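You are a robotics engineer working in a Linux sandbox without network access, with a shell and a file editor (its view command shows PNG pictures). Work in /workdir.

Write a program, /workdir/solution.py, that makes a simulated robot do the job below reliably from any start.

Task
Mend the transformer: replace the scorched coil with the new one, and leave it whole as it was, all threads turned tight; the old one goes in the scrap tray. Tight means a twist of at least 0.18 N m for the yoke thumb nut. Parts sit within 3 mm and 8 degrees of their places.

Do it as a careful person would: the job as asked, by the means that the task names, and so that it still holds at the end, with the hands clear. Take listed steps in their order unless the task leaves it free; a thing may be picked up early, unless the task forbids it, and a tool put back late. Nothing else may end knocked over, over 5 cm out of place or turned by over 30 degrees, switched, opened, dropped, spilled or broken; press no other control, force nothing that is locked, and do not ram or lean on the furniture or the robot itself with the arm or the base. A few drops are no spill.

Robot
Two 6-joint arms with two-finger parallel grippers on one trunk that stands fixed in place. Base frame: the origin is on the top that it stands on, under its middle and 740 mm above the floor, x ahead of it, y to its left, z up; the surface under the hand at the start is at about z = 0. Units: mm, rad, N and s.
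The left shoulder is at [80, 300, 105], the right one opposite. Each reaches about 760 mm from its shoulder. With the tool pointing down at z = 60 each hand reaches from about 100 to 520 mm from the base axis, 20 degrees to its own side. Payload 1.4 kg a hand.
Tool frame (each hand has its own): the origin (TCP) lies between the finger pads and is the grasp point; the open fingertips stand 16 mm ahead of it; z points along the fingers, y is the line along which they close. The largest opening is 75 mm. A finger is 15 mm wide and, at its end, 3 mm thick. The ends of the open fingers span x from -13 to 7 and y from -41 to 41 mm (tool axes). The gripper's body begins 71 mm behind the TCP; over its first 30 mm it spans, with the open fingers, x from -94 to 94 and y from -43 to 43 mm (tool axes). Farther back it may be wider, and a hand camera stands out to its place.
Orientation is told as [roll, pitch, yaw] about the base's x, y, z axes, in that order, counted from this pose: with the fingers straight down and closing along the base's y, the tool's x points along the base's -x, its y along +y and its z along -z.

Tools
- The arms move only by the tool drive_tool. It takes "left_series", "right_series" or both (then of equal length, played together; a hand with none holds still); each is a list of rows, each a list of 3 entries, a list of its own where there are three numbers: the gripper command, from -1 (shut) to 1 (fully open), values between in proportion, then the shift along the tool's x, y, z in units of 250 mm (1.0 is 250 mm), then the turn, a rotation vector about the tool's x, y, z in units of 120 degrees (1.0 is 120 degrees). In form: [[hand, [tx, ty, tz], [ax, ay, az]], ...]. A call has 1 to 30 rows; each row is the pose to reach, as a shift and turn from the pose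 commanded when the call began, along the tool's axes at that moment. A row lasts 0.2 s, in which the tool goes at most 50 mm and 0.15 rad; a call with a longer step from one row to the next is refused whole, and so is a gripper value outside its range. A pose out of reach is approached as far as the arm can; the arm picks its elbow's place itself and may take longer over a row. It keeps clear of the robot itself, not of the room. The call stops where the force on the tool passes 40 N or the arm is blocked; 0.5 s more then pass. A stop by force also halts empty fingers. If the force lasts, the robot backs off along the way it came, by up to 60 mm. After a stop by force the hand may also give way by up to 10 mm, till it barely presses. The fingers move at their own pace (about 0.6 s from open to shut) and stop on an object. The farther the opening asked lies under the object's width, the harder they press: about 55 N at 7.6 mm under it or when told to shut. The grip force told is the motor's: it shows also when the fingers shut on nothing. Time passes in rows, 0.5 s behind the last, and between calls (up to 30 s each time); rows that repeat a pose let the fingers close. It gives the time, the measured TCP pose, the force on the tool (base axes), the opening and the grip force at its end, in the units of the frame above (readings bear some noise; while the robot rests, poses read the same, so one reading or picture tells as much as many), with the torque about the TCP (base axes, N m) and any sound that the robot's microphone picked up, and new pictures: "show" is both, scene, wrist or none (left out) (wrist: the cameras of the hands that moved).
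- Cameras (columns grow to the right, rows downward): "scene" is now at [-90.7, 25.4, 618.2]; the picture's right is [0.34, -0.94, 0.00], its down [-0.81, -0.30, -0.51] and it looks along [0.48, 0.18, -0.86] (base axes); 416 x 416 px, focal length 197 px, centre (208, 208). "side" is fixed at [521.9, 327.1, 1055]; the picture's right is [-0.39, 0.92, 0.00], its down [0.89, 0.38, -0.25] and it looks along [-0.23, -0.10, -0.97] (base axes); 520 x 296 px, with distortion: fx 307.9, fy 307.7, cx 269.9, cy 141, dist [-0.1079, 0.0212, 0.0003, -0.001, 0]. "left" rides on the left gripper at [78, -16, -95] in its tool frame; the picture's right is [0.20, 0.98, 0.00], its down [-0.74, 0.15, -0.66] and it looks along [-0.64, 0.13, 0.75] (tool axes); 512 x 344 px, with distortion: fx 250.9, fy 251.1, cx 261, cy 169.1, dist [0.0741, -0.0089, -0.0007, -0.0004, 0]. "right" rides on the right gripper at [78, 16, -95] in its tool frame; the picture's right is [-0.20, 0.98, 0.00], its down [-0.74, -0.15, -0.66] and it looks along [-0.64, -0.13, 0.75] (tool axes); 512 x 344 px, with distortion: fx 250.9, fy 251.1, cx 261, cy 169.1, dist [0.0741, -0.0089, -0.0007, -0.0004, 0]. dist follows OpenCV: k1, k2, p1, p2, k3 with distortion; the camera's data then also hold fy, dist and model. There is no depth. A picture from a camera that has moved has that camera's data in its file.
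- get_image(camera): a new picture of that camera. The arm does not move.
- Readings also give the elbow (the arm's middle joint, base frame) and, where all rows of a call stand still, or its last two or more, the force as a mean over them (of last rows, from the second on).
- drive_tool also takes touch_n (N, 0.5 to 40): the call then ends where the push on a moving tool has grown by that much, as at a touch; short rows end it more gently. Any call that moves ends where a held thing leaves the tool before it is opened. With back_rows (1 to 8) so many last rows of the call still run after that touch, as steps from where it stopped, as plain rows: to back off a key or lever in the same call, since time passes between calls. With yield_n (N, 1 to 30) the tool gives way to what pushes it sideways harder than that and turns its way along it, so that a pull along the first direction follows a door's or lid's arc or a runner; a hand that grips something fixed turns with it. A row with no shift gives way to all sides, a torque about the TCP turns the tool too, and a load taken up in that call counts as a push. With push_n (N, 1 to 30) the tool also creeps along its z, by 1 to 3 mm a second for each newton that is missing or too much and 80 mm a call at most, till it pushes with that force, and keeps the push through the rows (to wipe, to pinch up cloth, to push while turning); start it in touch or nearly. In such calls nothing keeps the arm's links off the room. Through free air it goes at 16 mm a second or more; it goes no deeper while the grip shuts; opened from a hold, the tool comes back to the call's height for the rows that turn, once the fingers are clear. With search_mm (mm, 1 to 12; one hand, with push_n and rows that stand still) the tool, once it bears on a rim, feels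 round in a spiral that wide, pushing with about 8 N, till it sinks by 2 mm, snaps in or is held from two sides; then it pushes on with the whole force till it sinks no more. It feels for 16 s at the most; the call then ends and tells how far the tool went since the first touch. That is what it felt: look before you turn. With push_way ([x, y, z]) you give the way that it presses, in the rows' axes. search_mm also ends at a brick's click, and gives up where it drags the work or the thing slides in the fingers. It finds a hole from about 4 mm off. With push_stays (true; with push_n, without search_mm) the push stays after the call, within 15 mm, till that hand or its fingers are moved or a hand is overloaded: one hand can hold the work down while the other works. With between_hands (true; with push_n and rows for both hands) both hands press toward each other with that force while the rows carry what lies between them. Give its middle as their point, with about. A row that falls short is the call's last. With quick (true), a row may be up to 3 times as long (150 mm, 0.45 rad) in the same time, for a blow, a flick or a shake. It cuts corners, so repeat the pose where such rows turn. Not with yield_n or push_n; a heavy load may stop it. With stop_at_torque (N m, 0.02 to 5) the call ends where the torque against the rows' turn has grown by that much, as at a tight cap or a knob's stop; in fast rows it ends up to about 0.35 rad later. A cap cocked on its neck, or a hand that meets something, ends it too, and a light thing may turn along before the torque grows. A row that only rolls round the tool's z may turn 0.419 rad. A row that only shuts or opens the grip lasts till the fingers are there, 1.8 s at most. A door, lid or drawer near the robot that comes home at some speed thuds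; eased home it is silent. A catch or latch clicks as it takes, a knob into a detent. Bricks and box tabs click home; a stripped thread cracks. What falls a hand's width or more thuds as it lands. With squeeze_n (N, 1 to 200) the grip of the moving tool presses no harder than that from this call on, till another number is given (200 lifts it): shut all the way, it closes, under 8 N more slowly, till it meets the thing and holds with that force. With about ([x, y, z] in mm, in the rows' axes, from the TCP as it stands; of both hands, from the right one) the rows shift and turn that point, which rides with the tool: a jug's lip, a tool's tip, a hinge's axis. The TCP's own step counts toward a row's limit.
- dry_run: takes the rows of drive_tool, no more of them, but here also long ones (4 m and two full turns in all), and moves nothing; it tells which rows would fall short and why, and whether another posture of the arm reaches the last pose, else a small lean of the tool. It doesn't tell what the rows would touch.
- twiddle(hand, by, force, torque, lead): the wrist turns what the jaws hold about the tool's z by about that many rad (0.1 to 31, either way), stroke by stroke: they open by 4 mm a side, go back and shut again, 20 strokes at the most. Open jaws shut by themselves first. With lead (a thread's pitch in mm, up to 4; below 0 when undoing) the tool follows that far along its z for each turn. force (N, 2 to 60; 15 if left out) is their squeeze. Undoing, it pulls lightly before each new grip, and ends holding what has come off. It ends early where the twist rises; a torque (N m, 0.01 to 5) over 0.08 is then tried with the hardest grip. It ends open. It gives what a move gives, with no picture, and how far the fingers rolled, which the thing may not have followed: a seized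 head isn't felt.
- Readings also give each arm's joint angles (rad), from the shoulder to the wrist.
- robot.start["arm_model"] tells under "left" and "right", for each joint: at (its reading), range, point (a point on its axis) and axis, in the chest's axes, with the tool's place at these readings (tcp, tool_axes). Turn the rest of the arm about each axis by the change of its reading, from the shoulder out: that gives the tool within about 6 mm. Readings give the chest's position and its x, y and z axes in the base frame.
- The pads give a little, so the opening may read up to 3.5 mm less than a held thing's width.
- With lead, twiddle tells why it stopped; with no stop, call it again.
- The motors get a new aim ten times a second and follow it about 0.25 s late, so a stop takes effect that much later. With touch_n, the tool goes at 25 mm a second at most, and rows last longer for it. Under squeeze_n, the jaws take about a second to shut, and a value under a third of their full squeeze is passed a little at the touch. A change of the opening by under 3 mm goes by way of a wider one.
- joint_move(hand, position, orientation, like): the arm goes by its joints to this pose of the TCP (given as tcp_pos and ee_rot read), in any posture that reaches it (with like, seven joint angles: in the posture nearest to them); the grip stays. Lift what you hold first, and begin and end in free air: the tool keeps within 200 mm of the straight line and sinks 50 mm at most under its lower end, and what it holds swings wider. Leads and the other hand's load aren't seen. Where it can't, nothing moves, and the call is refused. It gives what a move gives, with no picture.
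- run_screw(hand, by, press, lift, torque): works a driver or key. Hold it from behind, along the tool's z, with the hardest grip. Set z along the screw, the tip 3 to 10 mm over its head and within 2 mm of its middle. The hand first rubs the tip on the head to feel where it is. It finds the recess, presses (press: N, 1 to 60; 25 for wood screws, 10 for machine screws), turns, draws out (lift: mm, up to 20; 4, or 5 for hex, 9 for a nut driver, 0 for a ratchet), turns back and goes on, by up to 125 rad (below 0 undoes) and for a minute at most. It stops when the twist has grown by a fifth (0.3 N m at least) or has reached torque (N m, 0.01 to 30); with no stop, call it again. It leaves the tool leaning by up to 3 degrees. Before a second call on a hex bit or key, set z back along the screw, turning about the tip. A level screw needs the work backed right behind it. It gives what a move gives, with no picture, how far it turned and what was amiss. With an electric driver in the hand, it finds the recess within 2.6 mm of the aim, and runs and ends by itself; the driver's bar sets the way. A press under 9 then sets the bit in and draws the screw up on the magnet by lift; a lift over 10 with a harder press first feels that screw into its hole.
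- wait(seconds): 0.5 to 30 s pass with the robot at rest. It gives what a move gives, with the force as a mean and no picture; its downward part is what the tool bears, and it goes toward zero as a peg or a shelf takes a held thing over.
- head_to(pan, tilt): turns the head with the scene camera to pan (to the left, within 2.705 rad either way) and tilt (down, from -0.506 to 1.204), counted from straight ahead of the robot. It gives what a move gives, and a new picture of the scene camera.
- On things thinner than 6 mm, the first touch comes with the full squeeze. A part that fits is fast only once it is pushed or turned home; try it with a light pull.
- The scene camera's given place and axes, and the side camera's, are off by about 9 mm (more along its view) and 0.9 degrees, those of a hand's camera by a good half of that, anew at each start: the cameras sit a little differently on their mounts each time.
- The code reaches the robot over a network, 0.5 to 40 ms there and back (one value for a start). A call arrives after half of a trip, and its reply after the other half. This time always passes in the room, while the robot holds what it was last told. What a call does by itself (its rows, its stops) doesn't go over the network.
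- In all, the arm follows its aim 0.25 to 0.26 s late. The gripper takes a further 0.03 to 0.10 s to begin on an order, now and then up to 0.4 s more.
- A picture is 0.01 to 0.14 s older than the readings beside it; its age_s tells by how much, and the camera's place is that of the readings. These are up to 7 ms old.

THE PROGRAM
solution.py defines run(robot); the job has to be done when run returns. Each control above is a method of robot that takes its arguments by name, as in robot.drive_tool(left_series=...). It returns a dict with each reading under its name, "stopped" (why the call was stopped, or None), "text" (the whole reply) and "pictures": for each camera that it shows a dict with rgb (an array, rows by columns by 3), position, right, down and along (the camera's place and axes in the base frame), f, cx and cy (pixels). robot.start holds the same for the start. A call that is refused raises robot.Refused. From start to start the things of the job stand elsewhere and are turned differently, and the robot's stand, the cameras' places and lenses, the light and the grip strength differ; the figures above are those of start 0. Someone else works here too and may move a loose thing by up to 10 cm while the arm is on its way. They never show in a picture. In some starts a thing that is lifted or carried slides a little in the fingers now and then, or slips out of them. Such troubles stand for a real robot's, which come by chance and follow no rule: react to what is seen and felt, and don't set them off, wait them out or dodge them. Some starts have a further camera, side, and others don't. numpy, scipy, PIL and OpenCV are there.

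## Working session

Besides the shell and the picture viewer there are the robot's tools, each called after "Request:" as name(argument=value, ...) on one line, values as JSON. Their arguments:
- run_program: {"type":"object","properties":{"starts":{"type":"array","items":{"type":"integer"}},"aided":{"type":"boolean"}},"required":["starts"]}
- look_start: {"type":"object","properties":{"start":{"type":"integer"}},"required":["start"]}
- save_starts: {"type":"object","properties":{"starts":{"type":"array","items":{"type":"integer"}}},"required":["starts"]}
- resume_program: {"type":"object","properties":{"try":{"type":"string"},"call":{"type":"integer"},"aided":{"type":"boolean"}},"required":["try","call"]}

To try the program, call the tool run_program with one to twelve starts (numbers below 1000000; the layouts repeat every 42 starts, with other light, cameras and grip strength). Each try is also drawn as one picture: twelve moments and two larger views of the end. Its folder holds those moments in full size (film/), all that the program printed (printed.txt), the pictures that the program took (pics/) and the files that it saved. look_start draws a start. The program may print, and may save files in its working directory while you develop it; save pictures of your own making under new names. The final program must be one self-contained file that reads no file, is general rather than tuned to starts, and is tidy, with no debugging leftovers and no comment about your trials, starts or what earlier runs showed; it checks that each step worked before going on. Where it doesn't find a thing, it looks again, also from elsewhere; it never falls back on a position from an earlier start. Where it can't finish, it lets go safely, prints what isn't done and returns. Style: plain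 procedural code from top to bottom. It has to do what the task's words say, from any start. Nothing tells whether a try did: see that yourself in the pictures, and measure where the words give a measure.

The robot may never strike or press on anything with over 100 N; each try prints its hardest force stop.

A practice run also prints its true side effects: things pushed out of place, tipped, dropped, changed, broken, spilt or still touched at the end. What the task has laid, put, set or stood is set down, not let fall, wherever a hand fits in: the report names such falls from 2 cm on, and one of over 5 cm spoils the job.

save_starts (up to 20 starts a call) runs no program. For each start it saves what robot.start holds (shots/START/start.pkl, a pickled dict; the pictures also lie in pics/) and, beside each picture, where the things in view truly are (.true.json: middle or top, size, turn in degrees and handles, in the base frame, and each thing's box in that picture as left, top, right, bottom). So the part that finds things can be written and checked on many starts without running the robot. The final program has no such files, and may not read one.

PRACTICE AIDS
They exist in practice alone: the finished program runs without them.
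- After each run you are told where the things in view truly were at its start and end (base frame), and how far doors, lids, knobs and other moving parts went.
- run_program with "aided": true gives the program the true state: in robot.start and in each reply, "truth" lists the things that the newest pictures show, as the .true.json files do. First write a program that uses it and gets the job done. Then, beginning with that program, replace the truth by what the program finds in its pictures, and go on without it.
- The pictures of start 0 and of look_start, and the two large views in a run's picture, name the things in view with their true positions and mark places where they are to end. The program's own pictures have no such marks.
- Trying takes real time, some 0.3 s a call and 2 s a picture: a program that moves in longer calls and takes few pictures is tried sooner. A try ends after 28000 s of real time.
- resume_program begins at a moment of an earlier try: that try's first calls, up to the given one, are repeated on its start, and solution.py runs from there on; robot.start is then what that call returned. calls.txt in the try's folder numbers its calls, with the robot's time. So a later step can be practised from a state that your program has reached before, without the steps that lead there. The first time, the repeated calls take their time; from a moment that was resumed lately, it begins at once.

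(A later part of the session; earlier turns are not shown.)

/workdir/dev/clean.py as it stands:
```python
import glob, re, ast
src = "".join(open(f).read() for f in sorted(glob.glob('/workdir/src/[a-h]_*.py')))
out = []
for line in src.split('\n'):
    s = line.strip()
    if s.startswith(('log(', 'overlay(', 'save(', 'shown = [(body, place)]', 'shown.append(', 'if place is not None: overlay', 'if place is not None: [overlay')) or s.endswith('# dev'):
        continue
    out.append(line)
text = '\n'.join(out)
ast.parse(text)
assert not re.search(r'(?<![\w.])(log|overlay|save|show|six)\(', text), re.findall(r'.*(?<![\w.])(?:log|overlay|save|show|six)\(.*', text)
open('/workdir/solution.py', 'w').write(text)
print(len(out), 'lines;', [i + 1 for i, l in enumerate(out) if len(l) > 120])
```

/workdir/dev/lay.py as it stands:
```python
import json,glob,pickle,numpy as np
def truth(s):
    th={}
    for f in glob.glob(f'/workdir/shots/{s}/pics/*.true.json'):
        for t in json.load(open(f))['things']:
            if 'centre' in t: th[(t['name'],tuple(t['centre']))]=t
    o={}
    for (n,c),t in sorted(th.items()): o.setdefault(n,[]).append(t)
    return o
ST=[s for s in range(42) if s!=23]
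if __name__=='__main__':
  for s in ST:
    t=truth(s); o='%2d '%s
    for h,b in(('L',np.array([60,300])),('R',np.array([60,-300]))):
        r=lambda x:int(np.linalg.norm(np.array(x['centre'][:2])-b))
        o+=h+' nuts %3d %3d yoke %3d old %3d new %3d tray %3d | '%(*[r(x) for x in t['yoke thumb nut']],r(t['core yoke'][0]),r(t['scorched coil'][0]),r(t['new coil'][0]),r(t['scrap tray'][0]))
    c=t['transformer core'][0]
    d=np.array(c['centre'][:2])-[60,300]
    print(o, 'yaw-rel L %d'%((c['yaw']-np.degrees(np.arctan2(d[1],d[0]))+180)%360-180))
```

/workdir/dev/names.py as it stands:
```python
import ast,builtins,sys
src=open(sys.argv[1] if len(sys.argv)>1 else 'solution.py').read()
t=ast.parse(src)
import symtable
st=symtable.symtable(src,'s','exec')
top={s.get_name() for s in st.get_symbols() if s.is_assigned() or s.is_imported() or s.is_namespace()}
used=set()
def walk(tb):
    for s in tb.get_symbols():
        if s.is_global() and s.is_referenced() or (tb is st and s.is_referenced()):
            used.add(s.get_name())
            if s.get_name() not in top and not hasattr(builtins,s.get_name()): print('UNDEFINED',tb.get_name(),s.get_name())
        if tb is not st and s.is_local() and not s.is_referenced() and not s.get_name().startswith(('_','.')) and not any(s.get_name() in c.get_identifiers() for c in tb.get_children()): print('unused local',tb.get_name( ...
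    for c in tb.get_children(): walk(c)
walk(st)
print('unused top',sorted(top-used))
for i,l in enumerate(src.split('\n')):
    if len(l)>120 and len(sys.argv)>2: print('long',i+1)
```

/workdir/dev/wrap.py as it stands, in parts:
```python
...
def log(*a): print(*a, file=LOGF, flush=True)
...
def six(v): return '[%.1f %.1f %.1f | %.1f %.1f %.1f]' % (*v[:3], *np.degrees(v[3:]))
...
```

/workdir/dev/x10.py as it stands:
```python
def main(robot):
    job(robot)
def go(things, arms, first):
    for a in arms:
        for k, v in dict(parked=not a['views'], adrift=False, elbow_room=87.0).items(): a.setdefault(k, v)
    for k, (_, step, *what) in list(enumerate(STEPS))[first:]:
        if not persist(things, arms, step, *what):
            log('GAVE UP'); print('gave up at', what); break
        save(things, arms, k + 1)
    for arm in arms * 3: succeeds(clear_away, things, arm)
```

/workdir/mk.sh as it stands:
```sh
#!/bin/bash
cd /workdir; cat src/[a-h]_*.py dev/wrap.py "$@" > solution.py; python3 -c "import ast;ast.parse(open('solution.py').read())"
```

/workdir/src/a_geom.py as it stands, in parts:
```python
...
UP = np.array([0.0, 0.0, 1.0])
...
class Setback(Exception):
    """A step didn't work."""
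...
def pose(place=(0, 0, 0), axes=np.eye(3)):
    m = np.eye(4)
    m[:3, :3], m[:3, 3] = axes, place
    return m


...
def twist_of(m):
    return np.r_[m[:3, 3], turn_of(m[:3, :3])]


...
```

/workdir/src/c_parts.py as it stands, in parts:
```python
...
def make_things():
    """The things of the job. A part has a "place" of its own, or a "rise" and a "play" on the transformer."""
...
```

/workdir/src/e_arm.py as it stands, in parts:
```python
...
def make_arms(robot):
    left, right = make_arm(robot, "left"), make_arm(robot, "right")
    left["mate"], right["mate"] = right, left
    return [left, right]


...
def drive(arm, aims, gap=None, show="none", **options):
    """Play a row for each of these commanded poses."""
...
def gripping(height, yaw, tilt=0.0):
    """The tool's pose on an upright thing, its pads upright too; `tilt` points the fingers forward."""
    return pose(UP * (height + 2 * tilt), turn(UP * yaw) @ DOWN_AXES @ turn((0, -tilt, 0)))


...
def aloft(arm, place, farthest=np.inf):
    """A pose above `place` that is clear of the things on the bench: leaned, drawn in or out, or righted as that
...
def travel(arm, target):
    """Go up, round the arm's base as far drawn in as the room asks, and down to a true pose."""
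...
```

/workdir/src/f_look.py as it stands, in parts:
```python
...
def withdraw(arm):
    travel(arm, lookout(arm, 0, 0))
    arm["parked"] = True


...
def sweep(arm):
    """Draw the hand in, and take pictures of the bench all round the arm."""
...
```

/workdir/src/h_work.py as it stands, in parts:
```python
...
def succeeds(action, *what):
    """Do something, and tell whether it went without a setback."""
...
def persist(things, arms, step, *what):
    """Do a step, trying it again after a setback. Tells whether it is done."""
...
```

```bash
cd /workdir && python3 - <<'EOF'
import sys; sys.path.insert(0,'dev')
import lay, collections
d=collections.defaultdict(list)
for s in range(42):
    try: t=lay.truth(s)
    except Exception as e: continue
    p=[v for k,v in (t.items() if isinstance(t,dict) else [(x['name'],x) for x in t]) if 'pen' in k]
    p=p[0] if p else None
    if isinstance(p,list): p=p[0]
    d[tuple(round(x) for x in p['centre'][:2]) if p else None].append(s)
for k,v in d.items(): print(k,v)
EOF
cat > dev/x31.py <<'EOF'
def drill(things, arms):
    arm = arms[1]
    sweep(arm); withdraw(arm)
    log('elbow room', arm['elbow_room'])
DONE = []
def overreach(things, arms):
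    arm = arms[1]
    travel(arm, aloft(arm, pose(arm['base'] + (200, 0, 0)) @ gripping(150, 0)))
    if not DONE:
        DONE.append(1)
        drive(arm, [pose(UP * 20 * k) @ arm['aim'] for k in range(1, 8)])
        raise Setback(arm['stopped'])
    log('miss', six(twist_of(inv(aloft(arm, pose(arm['base'] + (200, 0, 0)) @ gripping(150, 0))) @ arm['pose'])))
def main(robot):
    things, arms = make_things(), make_arms(robot)
    print(persist(things, arms, drill), persist(things, arms, overreach))
    for arm in arms * 3: succeeds(clear_away, things, arm)
EOF
./mk.sh dev/x10.py dev/x31.py
```

```text
(156, -453) [0]
(191, -417) [1, 2, 4, 6, 7, 10, 13, 14, 16, 20, 24, 25, 26, 30, 32, 35, 36, 38, 39]
None [3, 9, 11, 23, 31, 41]
(580, -410) [5, 12, 15, 19]
(580, -210) [8, 18]
(530, -660) [17]
(120, -417) [21, 27, 33]
(480, -210) [22]
(156, -382) [28, 34, 37]
(580, -310) [29, 40]
```

Request:
run_program(starts=[18,22], aided=true)

```text
start 18: the program ran to its end; ended at 63 s after 35 calls; force stops 0; side effects: none; picture: runs/050_start18/film.png
truly, at the start (base frame, mm): transformer core middle [250.0, 325.0, 57.0], turned -114.0 degrees; red transformer coil middle [266.0, 361.0, 55.0], turned -114.0 degrees; new coil middle [283.0, 128.0, 22.0], turned 46.0 degrees; core yoke middle [250.0, 325.0, 91.0], turned -114.0 degrees; yoke thumb nut middle [287.0, 406.0, 111.0], turned -114.0 degrees; yoke thumb nut middle [214.0, 245.0, 111.0], turned -114.0 degrees; scorched coil middle [234.0, 290.0, 55.0], turned -114.0 degrees; scrap tray top [390.0, 579.0, 4.0], turned -78.0 degrees; scrap tray middle [390.0, 579.0, 20.0], turned -78.0 degrees; marker pen middle [580.0, -210.0, 9.0], turned -110.0 degrees
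truly, at the end (base frame, mm): transformer core middle [250.0, 325.0, 57.0], turned -114.0 degrees; red transformer coil middle [266.0, 361.0, 55.0], turned -114.0 degrees; new coil middle [283.0, 128.0, 22.0], turned 46.0 degrees; core yoke middle [250.0, 325.0, 91.0], turned -114.0 degrees; yoke thumb nut middle [287.0, 406.0, 111.0], turned -114.0 degrees; yoke thumb nut middle [214.0, 245.0, 111.0], turned -114.0 degrees; scorched coil middle [234.0, 290.0, 55.0], turned -114.0 degrees; scrap tray top [390.0, 579.0, 4.0], turned -78.0 degrees; scrap tray middle [390.0, 579.0, 20.0], turned -78.0 degrees; marker pen middle [580.0, -210.0, 9.0], turned -110.0 degrees
Setback: the right arm was stopped: stopped in row 15 (right hand): the arm was blocked (forearm on something outside); the commanded pose is now the measured one.
Setback: it can't get there.
True True

start 22: the program ran to its end; ended at 42 s after 23 calls; force stops 0; side effects: none; picture: runs/050_start22/film.png
truly, at the start (base frame, mm): transformer core middle [258.0, 275.0, 57.0], turned -78.0 degrees; red transformer coil middle [250.0, 313.0, 55.0], turned -78.0 degrees; new coil middle [266.0, 93.0, 22.0], turned -46.0 degrees; core yoke middle [258.0, 275.0, 91.0], turned -78.0 degrees; yoke thumb nut middle [240.0, 361.0, 111.0], turned -78.0 degrees; yoke thumb nut middle [276.0, 189.0, 111.0], turned -78.0 degrees; scorched coil middle [266.0, 237.0, 55.0], turned -78.0 degrees; scrap tray top [197.0, 583.0, 4.0], turned -115.0 degrees; marker pen middle [480.0, -210.0, 9.0], turned -110.0 degrees; leaflet middle [480.0, 258.0, 133.0], turned -91.0 degrees; scrap tray middle [197.0, 583.0, 20.0], turned -115.0 degrees
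truly, at the end (base frame, mm): transformer core middle [258.0, 275.0, 57.0], turned -78.0 degrees; red transformer coil middle [250.0, 313.0, 55.0], turned -78.0 degrees; new coil middle [266.0, 93.0, 22.0], turned -46.0 degrees; core yoke middle [258.0, 275.0, 91.0], turned -78.0 degrees; yoke thumb nut middle [240.0, 361.0, 111.0], turned -78.0 degrees; yoke thumb nut middle [276.0, 189.0, 111.0], turned -78.0 degrees; scorched coil middle [266.0, 237.0, 55.0], turned -78.0 degrees; scrap tray top [197.0, 583.0, 4.0], turned -115.0 degrees; leaflet middle [480.0, 258.0, 133.0], turned -91.0 degrees; scrap tray middle [197.0, 583.0, 20.0], turned -115.0 degrees; marker pen middle [480.0, -210.0, 9.0], turned -110.0 degrees
Setback: it can't get there.
True True
```

```bash
cd /workdir && cp -r src src_v9 && ./mk.sh dev/x10.py && wc -l src/* && cat dev/x10.py | head -60
```

```text
   87 src/a_geom.py
   66 src/b_shapes.py
  193 src/c_parts.py
  218 src/d_vision.py
  359 src/e_arm.py
  457 src/f_look.py
  164 src/g_plan.py
  481 src/h_work.py
 2025 total
def main(robot):
    job(robot)
def go(things, arms, first):
    for a in arms:
        for k, v in dict(parked=not a['views'], adrift=False, elbow_room=87.0).items(): a.setdefault(k, v)
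    for k, (_, step, *what) in list(enumerate(STEPS))[first:]:
        if not persist(things, arms, step, *what):
            log('GAVE UP'); print('gave up at', what); break
        save(things, arms, k + 1)
    for arm in arms * 3: succeeds(clear_away, things, arm)
```

Request:
run_program(starts=[312,320,321,322,323,324,325,326,329,332], aided=true)

```text
start 312: the program ran to its end; ended at 926 s after 400 calls; force stops 0; side effects: none; picture: runs/051_start312/film.png
truly, at the start (base frame, mm): transformer core middle [250.0, 325.0, 57.0], turned -114.0 degrees; red transformer coil middle [266.0, 361.0, 55.0], turned -114.0 degrees; new coil middle [283.0, 128.0, 22.0], turned 46.0 degrees; core yoke middle [250.0, 325.0, 91.0], turned -114.0 degrees; yoke thumb nut middle [287.0, 406.0, 111.0], turned -114.0 degrees; yoke thumb nut middle [214.0, 245.0, 111.0], turned -114.0 degrees; scorched coil middle [234.0, 290.0, 55.0], turned -114.0 degrees; scrap tray top [390.0, 579.0, 4.0], turned -78.0 degrees; marker pen middle [580.0, -210.0, 9.0], turned -110.0 degrees; scrap tray middle [390.0, 579.0, 20.0], turned -78.0 degrees
truly, at the end (base frame, mm): transformer core middle [250.0, 326.0, 57.0], turned -114.0 degrees; red transformer coil middle [266.0, 361.0, 55.0], turned -114.0 degrees; new coil middle [234.0, 290.0, 55.0], turned 156.0 degrees; core yoke middle [249.0, 325.0, 91.0], turned -114.0 degrees; yoke thumb nut middle [286.0, 406.0, 111.0], turned 15.0 degrees; yoke thumb nut middle [214.0, 245.0, 111.0], turned -100.0 degrees; scorched coil middle [380.0, 587.0, 26.0], turned 102.0 degrees; scrap tray top [390.0, 579.0, 4.0], turned -78.0 degrees; marker pen middle [580.0, -210.0, 9.0], turned -110.0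 degrees; leaflet middle [522.0, 163.0, 133.0], turned -76.0 degrees; scrap tray middle [390.0, 579.0, 20.0], turned -78.0 degrees
Setback: the second nut isn't where it was.
The transformer is mended.

start 320: the program ran to its end; ended at 786 s after 387 calls; force stops 0; side effects: none; picture: runs/051_start320/film.png
truly, at the start (base frame, mm): transformer core middle [303.0, 176.0, 57.0], turned -152.0 degrees; red transformer coil middle [337.0, 194.0, 55.0], turned -152.0 degrees; new coil middle [215.0, -44.0, 22.0], turned 20.0 degrees; core yoke middle [303.0, 176.0, 91.0], turned -152.0 degrees; yoke thumb nut middle [380.0, 217.0, 111.0], turned -152.0 degrees; yoke thumb nut middle [225.0, 135.0, 111.0], turned -152.0 degrees; scorched coil middle [268.0, 157.0, 55.0], turned -152.0 degrees; scrap tray top [555.0, 248.0, 4.0], turned -146.0 degrees; scrap tray middle [555.0, 248.0, 20.0], turned -146.0 degrees; marker pen middle [191.0, -417.0, 9.0], turned -155.0 degrees; leaflet middle [568.0, -38.0, 133.0], turned -136.0 degrees
truly, at the end (base frame, mm): transformer core middle [303.0, 176.0, 57.0], turned -152.0 degrees; red transformer coil middle [337.0, 194.0, 55.0], turned -152.0 degrees; new coil middle [268.0, 158.0, 55.0], turned 28.0 degrees; core yoke middle [303.0, 176.0, 91.0], turned -152.0 degrees; yoke thumb nut middle [380.0, 217.0, 111.0], turned -45.0 degrees; yoke thumb nut middle [225.0, 135.0, 111.0], turned -145.0 degrees; scorched coil middle [544.0, 251.0, 26.0], turned 65.0 degrees; scrap tray top [555.0, 248.0, 4.0], turned -146.0 degrees; marker pen middle [191.0, -417.0, 9.0], turned -155.0 degrees; leaflet middle [568.0, -38.0, 133.0], turned -136.0 degrees; scrap tray middle [555.0, 248.0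, 20.0], turned -146.0 degrees
The transformer is mended.

start 321: the program ran to its end; ended at 1035 s after 453 calls; force stops 0; side effects: none; picture: runs/051_start321/film.png
truly, at the start (base frame, mm): transformer core middle [249.0, 170.0, 57.0], turned -116.0 degrees; red transformer coil middle [266.0, 205.0, 55.0], turned -116.0 degrees; new coil middle [121.0, -60.0, 22.0], turned 106.0 degrees; core yoke middle [249.0, 170.0, 91.0], turned -116.0 degrees; yoke thumb nut middle [287.0, 249.0, 111.0], turned -116.0 degrees; yoke thumb nut middle [211.0, 91.0, 111.0], turned -116.0 degrees; scorched coil middle [232.0, 135.0, 55.0], turned -116.0 degrees; scrap tray top [451.0, 371.0, 4.0], turned -123.0 degrees; scrap tray middle [451.0, 371.0, 20.0], turned -123.0 degrees; leaflet middle [421.0, -7.0, 133.0], turned -129.0 degrees; marker pen middle [120.0, -417.0, 9.0], turned -155.0 degrees
truly, at the end (base frame, mm): transformer core middle [249.0, 170.0, 57.0], turned -116.0 degrees; red transformer coil middle [266.0, 205.0, 55.0], turned -116.0 degrees; new coil middle [232.0, 135.0, 55.0], turned -26.0 degrees; core yoke middle [249.0, 170.0, 91.0], turned -115.0 degrees; yoke thumb nut middle [287.0, 250.0, 111.0], turned -109.0 degrees; yoke thumb nut middle [211.0, 91.0, 111.0], turned -172.0 degrees; scorched coil middle [441.0, 371.0, 26.0], turned 146.0 degrees; scrap tray top [451.0, 371.0, 4.0], turned -123.0 degrees; marker pen middle [120.0, -417.0, 9.0], turned -155.0 degrees; scrap tray middle [451.0, 371.0, 20.0], turned -123.0 degrees; leaflet middle [421.0, -7.0, 133.0], turned -129.0 degrees
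Setback: the second nut slipped out of the fingers.
The transformer is mended.

start 322: the program ran to its end; ended at 811 s after 373 calls; force stops 0; side effects: none; picture: runs/051_start322/film.png
truly, at the start (base frame, mm): transformer core middle [311.0, 199.0, 57.0], turned -172.0 degrees; red transformer coil middle [350.0, 204.0, 55.0], turned -172.0 degrees; new coil middle [151.0, 61.0, 22.0], turned 30.0 degrees; core yoke middle [311.0, 199.0, 91.0], turned -172.0 degrees; yoke thumb nut middle [399.0, 211.0, 111.0], turned -172.0 degrees; yoke thumb nut middle [224.0, 187.0, 111.0], turned -172.0 degrees; scorched coil middle [273.0, 194.0, 55.0], turned -172.0 degrees; scrap tray top [559.0, 349.0, 4.0], turned -140.0 degrees; scrap tray middle [559.0, 349.0, 20.0], turned -140.0 degrees; leaflet middle [486.0, -17.0, 133.0], turned -127.0 degrees; marker pen middle [156.0, -382.0, 9.0], turned -155.0 degrees
truly, at the end (base frame, mm): transformer core middle [311.0, 199.0, 57.0], turned -172.0 degrees; red transformer coil middle [350.0, 204.0, 55.0], turned -172.0 degrees; new coil middle [273.0, 194.0, 55.0], turned 98.0 degrees; core yoke middle [312.0, 199.0, 91.0], turned -172.0 degrees; yoke thumb nut middle [399.0, 211.0, 111.0], turned -103.0 degrees; yoke thumb nut middle [224.0, 187.0, 111.0], turned 168.0 degrees; scorched coil middle [549.0, 352.0, 26.0], turned 70.0 degrees; scrap tray top [559.0, 350.0, 4.0], turned -140.0 degrees; marker pen middle [156.0, -382.0, 9.0], turned -155.0 degrees; leaflet middle [486.0, -17.0, 133.0], turned -127.0 degrees; scrap tray middle [559.0, 350.0, 20.0], turned -140.0 degrees
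The transformer is mended.

start 323: the program ran to its end; ended at 830 s after 404 calls; force stops 0; side effects: none; picture: runs/051_start323/film.png
truly, at the start (base frame, mm): transformer core middle [268.0, 158.0, 57.0], turned -44.0 degrees; red transformer coil middle [240.0, 185.0, 55.0], turned -44.0 degrees; new coil middle [334.0, -170.0, 22.0], turned 16.0 degrees; core yoke middle [268.0, 158.0, 91.0], turned -44.0 degrees; yoke thumb nut middle [205.0, 219.0, 111.0], turned -44.0 degrees; yoke thumb nut middle [331.0, 96.0, 111.0], turned -44.0 degrees; scorched coil middle [296.0, 131.0, 55.0], turned -44.0 degrees; scrap tray top [310.0, 469.0, 4.0], turned -119.0 degrees; leaflet middle [560.0, 174.0, 133.0], turned -94.0 degrees; marker pen middle [580.0, -310.0, 9.0], turned -110.0 degrees; scrap tray middle [310.0, 469.0, 20.0], turned -119.0 degrees
truly, at the end (base frame, mm): transformer core middle [268.0, 158.0, 57.0], turned -44.0 degrees; red transformer coil middle [240.0, 185.0, 55.0], turned -44.0 degrees; new coil middle [296.0, 130.0, 55.0], turned 46.0 degrees; core yoke middle [268.0, 157.0, 91.0], turned -45.0 degrees; yoke thumb nut middle [205.0, 219.0, 111.0], turned 60.0 degrees; yoke thumb nut middle [331.0, 96.0, 111.0], turned -32.0 degrees; scorched coil middle [300.0, 461.0, 26.0], turned 60.0 degrees; scrap tray middle [310.0, 469.0, 20.0], turned -119.0 degrees; leaflet middle [560.0, 174.0, 133.0], turned -94.0 degrees; marker pen middle [580.0, -310.0, 9.0], turned -110.0 degrees
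The transformer is mended.

start 324: the program ran to its end; ended at 825 s after 393 calls; force stops 0; side effects: none; picture: runs/051_start324/film.png
truly, at the start (base frame, mm): transformer core middle [237.0, 129.0, 57.0], turned -148.0 degrees; red transformer coil middle [270.0, 150.0, 55.0], turned -148.0 degrees; new coil middle [226.0, -64.0, 22.0], turned -147.0 degrees; core yoke middle [237.0, 129.0, 91.0], turned -148.0 degrees; yoke thumb nut middle [311.0, 176.0, 111.0], turned -148.0 degrees; yoke thumb nut middle [162.0, 82.0, 111.0], turned -148.0 degrees; scorched coil middle [203.0, 108.0, 55.0], turned -148.0 degrees; scrap tray top [457.0, 285.0, 4.0], turned -158.0 degrees; scrap tray middle [457.0, 285.0, 20.0], turned -158.0 degrees; marker pen middle [191.0, -417.0, 9.0], turned -155.0 degrees; leaflet middle [457.0, -57.0, 133.0], turned -131.0 degrees
truly, at the end (base frame, mm): transformer core middle [236.0, 129.0, 57.0], turned -148.0 degrees; red transformer coil middle [270.0, 150.0, 55.0], turned -148.0 degrees; new coil middle [204.0, 108.0, 55.0], turned 32.0 degrees; core yoke middle [237.0, 130.0, 91.0], turned -148.0 degrees; yoke thumb nut middle [311.0, 176.0, 111.0], turned -20.0 degrees; yoke thumb nut middle [162.0, 82.0, 111.0], turned -105.0 degrees; scorched coil middle [446.0, 285.0, 26.0], turned -128.0 degrees; scrap tray middle [457.0, 285.0, 20.0], turned -158.0 degrees; marker pen middle [191.0, -417.0, 9.0], turned -155.0 degrees; leaflet middle [457.0, -57.0, 133.0], turned -131.0 degrees
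The transformer is mended.

start 325: the program ran to its end; ended at 851 s after 398 calls; force stops 0; side effects: none; picture: runs/051_start325/film.png
truly, at the start (base frame, mm): transformer core middle [340.0, 188.0, 57.0], turned -78.0 degrees; red transformer coil middle [332.0, 227.0, 55.0], turned -78.0 degrees; new coil middle [248.0, 68.0, 22.0], turned -112.0 degrees; core yoke middle [340.0, 188.0, 91.0], turned -78.0 degrees; yoke thumb nut middle [322.0, 274.0, 111.0], turned -78.0 degrees; yoke thumb nut middle [358.0, 102.0, 111.0], turned -78.0 degrees; scorched coil middle [348.0, 151.0, 55.0], turned -78.0 degrees; scrap tray top [591.0, 225.0, 4.0], turned -141.0 degrees; scrap tray middle [591.0, 225.0, 20.0], turned -141.0 degrees; marker pen middle [191.0, -417.0, 9.0], turned -155.0 degrees; leaflet middle [405.0, -94.0, 138.0], turned -109.0 degrees
truly, at the end (base frame, mm): transformer core middle [340.0, 188.0, 57.0], turned -78.0 degrees; red transformer coil middle [332.0, 227.0, 55.0], turned -78.0 degrees; new coil middle [349.0, 150.0, 55.0], turned 102.0 degrees; core yoke middle [340.0, 188.0, 91.0], turned -78.0 degrees; yoke thumb nut middle [322.0, 275.0, 111.0], turned -17.0 degrees; yoke thumb nut middle [358.0, 102.0, 111.0], turned 17.0 degrees; scorched coil middle [582.0, 226.0, 26.0], turned -81.0 degrees; scrap tray top [591.0, 225.0, 4.0], turned -141.0 degrees; marker pen middle [191.0, -417.0, 9.0], turned -155.0 degrees; leaflet middle [405.0, -95.0, 138.0], turned -109.0 degrees; scrap tray middle [591.0, 225.0, 20.0], turned -141.0 degrees
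The transformer is mended.

start 326: the program ran to its end; ended at 829 s after 396 calls; force stops 0; side effects: none; picture: runs/051_start326/film.png
truly, at the start (base frame, mm): transformer core middle [279.0, 75.0, 57.0], turned -126.0 degrees; red transformer coil middle [301.0, 107.0, 55.0], turned -126.0 degrees; new coil middle [164.0, -100.0, 22.0], turned 51.0 degrees; core yoke middle [279.0, 75.0, 91.0], turned -126.0 degrees; yoke thumb nut middle [330.0, 146.0, 111.0], turned -126.0 degrees; yoke thumb nut middle [227.0, 4.0, 111.0], turned -126.0 degrees; scorched coil middle [256.0, 43.0, 55.0], turned -126.0 degrees; scrap tray top [451.0, 263.0, 4.0], turned -180.0 degrees; scrap tray middle [451.0, 263.0, 20.0], turned -180.0 degrees; leaflet middle [595.0, 22.0, 133.0], turned -143.0 degrees
truly, at the end (base frame, mm): transformer core middle [278.0, 75.0, 57.0], turned -126.0 degrees; red transformer coil middle [301.0, 107.0, 55.0], turned -126.0 degrees; new coil middle [256.0, 43.0, 55.0], turned -126.0 degrees; core yoke middle [277.0, 75.0, 91.0], turned -126.0 degrees; yoke thumb nut middle [330.0, 146.0, 111.0], turned -4.0 degrees; yoke thumb nut middle [227.0, 4.0, 111.0], turned 175.0 degrees; scorched coil middle [444.0, 261.0, 26.0], turned 60.0 degrees; scrap tray top [451.0, 263.0, 4.0], turned -180.0 degrees; scrap tray middle [451.0, 263.0, 20.0], turned -180.0 degrees; leaflet middle [595.0, 22.0, 133.0], turned -143.0 degrees
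The transformer is mended.

start 329: the program ran to its end; ended at 883 s after 408 calls; force stops 0; side effects: none; picture: runs/051_start329/film.png
truly, at the start (base frame, mm): transformer core middle [276.0, 183.0, 57.0], turned -109.0 degrees; red transformer coil middle [288.0, 220.0, 55.0], turned -109.0 degrees; new coil middle [274.0, -41.0, 22.0], turned -144.0 degrees; core yoke middle [276.0, 183.0, 91.0], turned -109.0 degrees; yoke thumb nut middle [304.0, 266.0, 111.0], turned -109.0 degrees; yoke thumb nut middle [247.0, 100.0, 111.0], turned -109.0 degrees; scorched coil middle [263.0, 146.0, 55.0], turned -109.0 degrees; scrap tray top [583.0, 295.0, 4.0], turned -169.0 degrees; scrap tray middle [583.0, 295.0, 20.0], turned -169.0 degrees; leaflet middle [510.0, -83.0, 133.0], turned -132.0 degrees
truly, at the end (base frame, mm): transformer core middle [275.0, 183.0, 57.0], turned -109.0 degrees; red transformer coil middle [288.0, 220.0, 55.0], turned -109.0 degrees; new coil middle [263.0, 147.0, 55.0], turned 71.0 degrees; core yoke middle [275.0, 183.0, 91.0], turned -109.0 degrees; yoke thumb nut middle [304.0, 266.0, 111.0], turned -35.0 degrees; yoke thumb nut middle [247.0, 100.0, 111.0], turned -111.0 degrees; scorched coil middle [573.0, 295.0, 26.0], turned -108.0 degrees; scrap tray top [583.0, 295.0, 4.0], turned -169.0 degrees; leaflet middle [510.0, -83.0, 133.0], turned -132.0 degrees; scrap tray middle [583.0, 295.0, 20.0], turned -169.0 degrees
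Setback: the new coil slipped out of the fingers.
The transformer is mended.

start 332: the program ran to its end; ended at 945 s after 435 calls; force stops 0; side effects: none; picture: runs/051_start332/film.png
truly, at the start (base frame, mm): transformer core middle [336.0, 173.0, 57.0], turned -150.0 degrees; red transformer coil middle [369.0, 192.0, 55.0], turned -150.0 degrees; new coil middle [222.0, -149.0, 22.0], turned -176.0 degrees; core yoke middle [336.0, 173.0, 91.0], turned -150.0 degrees; yoke thumb nut middle [412.0, 217.0, 111.0], turned -150.0 degrees; yoke thumb nut middle [259.0, 129.0, 111.0], turned -150.0 degrees; scorched coil middle [302.0, 154.0, 55.0], turned -150.0 degrees; scrap tray top [538.0, 374.0, 4.0], turned -108.0 degrees; scrap tray middle [538.0, 374.0, 20.0], turned -108.0 degrees; leaflet middle [502.0, -21.0, 133.0], turned -140.0 degrees; marker pen middle [191.0, -417.0, 9.0], turned -155.0 degrees
truly, at the end (base frame, mm): transformer core middle [336.0, 173.0, 57.0], turned -150.0 degrees; red transformer coil middle [369.0, 192.0, 55.0], turned -150.0 degrees; new coil middle [302.0, 154.0, 55.0], turned -60.0 degrees; core yoke middle [336.0, 174.0, 91.0], turned -150.0 degrees; yoke thumb nut middle [412.0, 217.0, 111.0], turned -129.0 degrees; yoke thumb nut middle [259.0, 129.0, 112.0], turned -97.0 degrees; scorched coil middle [527.0, 377.0, 26.0], turned 72.0 degrees; scrap tray top [538.0, 374.0, 4.0], turned -108.0 degrees; marker pen middle [191.0, -417.0, 9.0], turned -155.0 degrees; scrap tray middle [538.0, 374.0, 20.0], turned -108.0 degrees; leaflet middle [501.0, -20.0, 133.0], turned -140.0 degrees
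Setback: the yoke slipped out of the fingers.
The transformer is mended.
```

```bash
cd /workdir && python3 dev/clean.py && python3 dev/names.py | grep -v "unused local"; cp solution.py old/clean_v9.py; ls runs | tail -12
```

```text
1991 lines; []
unused top ['run']
050_start18
050_start22
051_start312
051_start320
051_start321
051_start322
051_start323
051_start324
051_start325
051_start326
051_start329
051_start332
```

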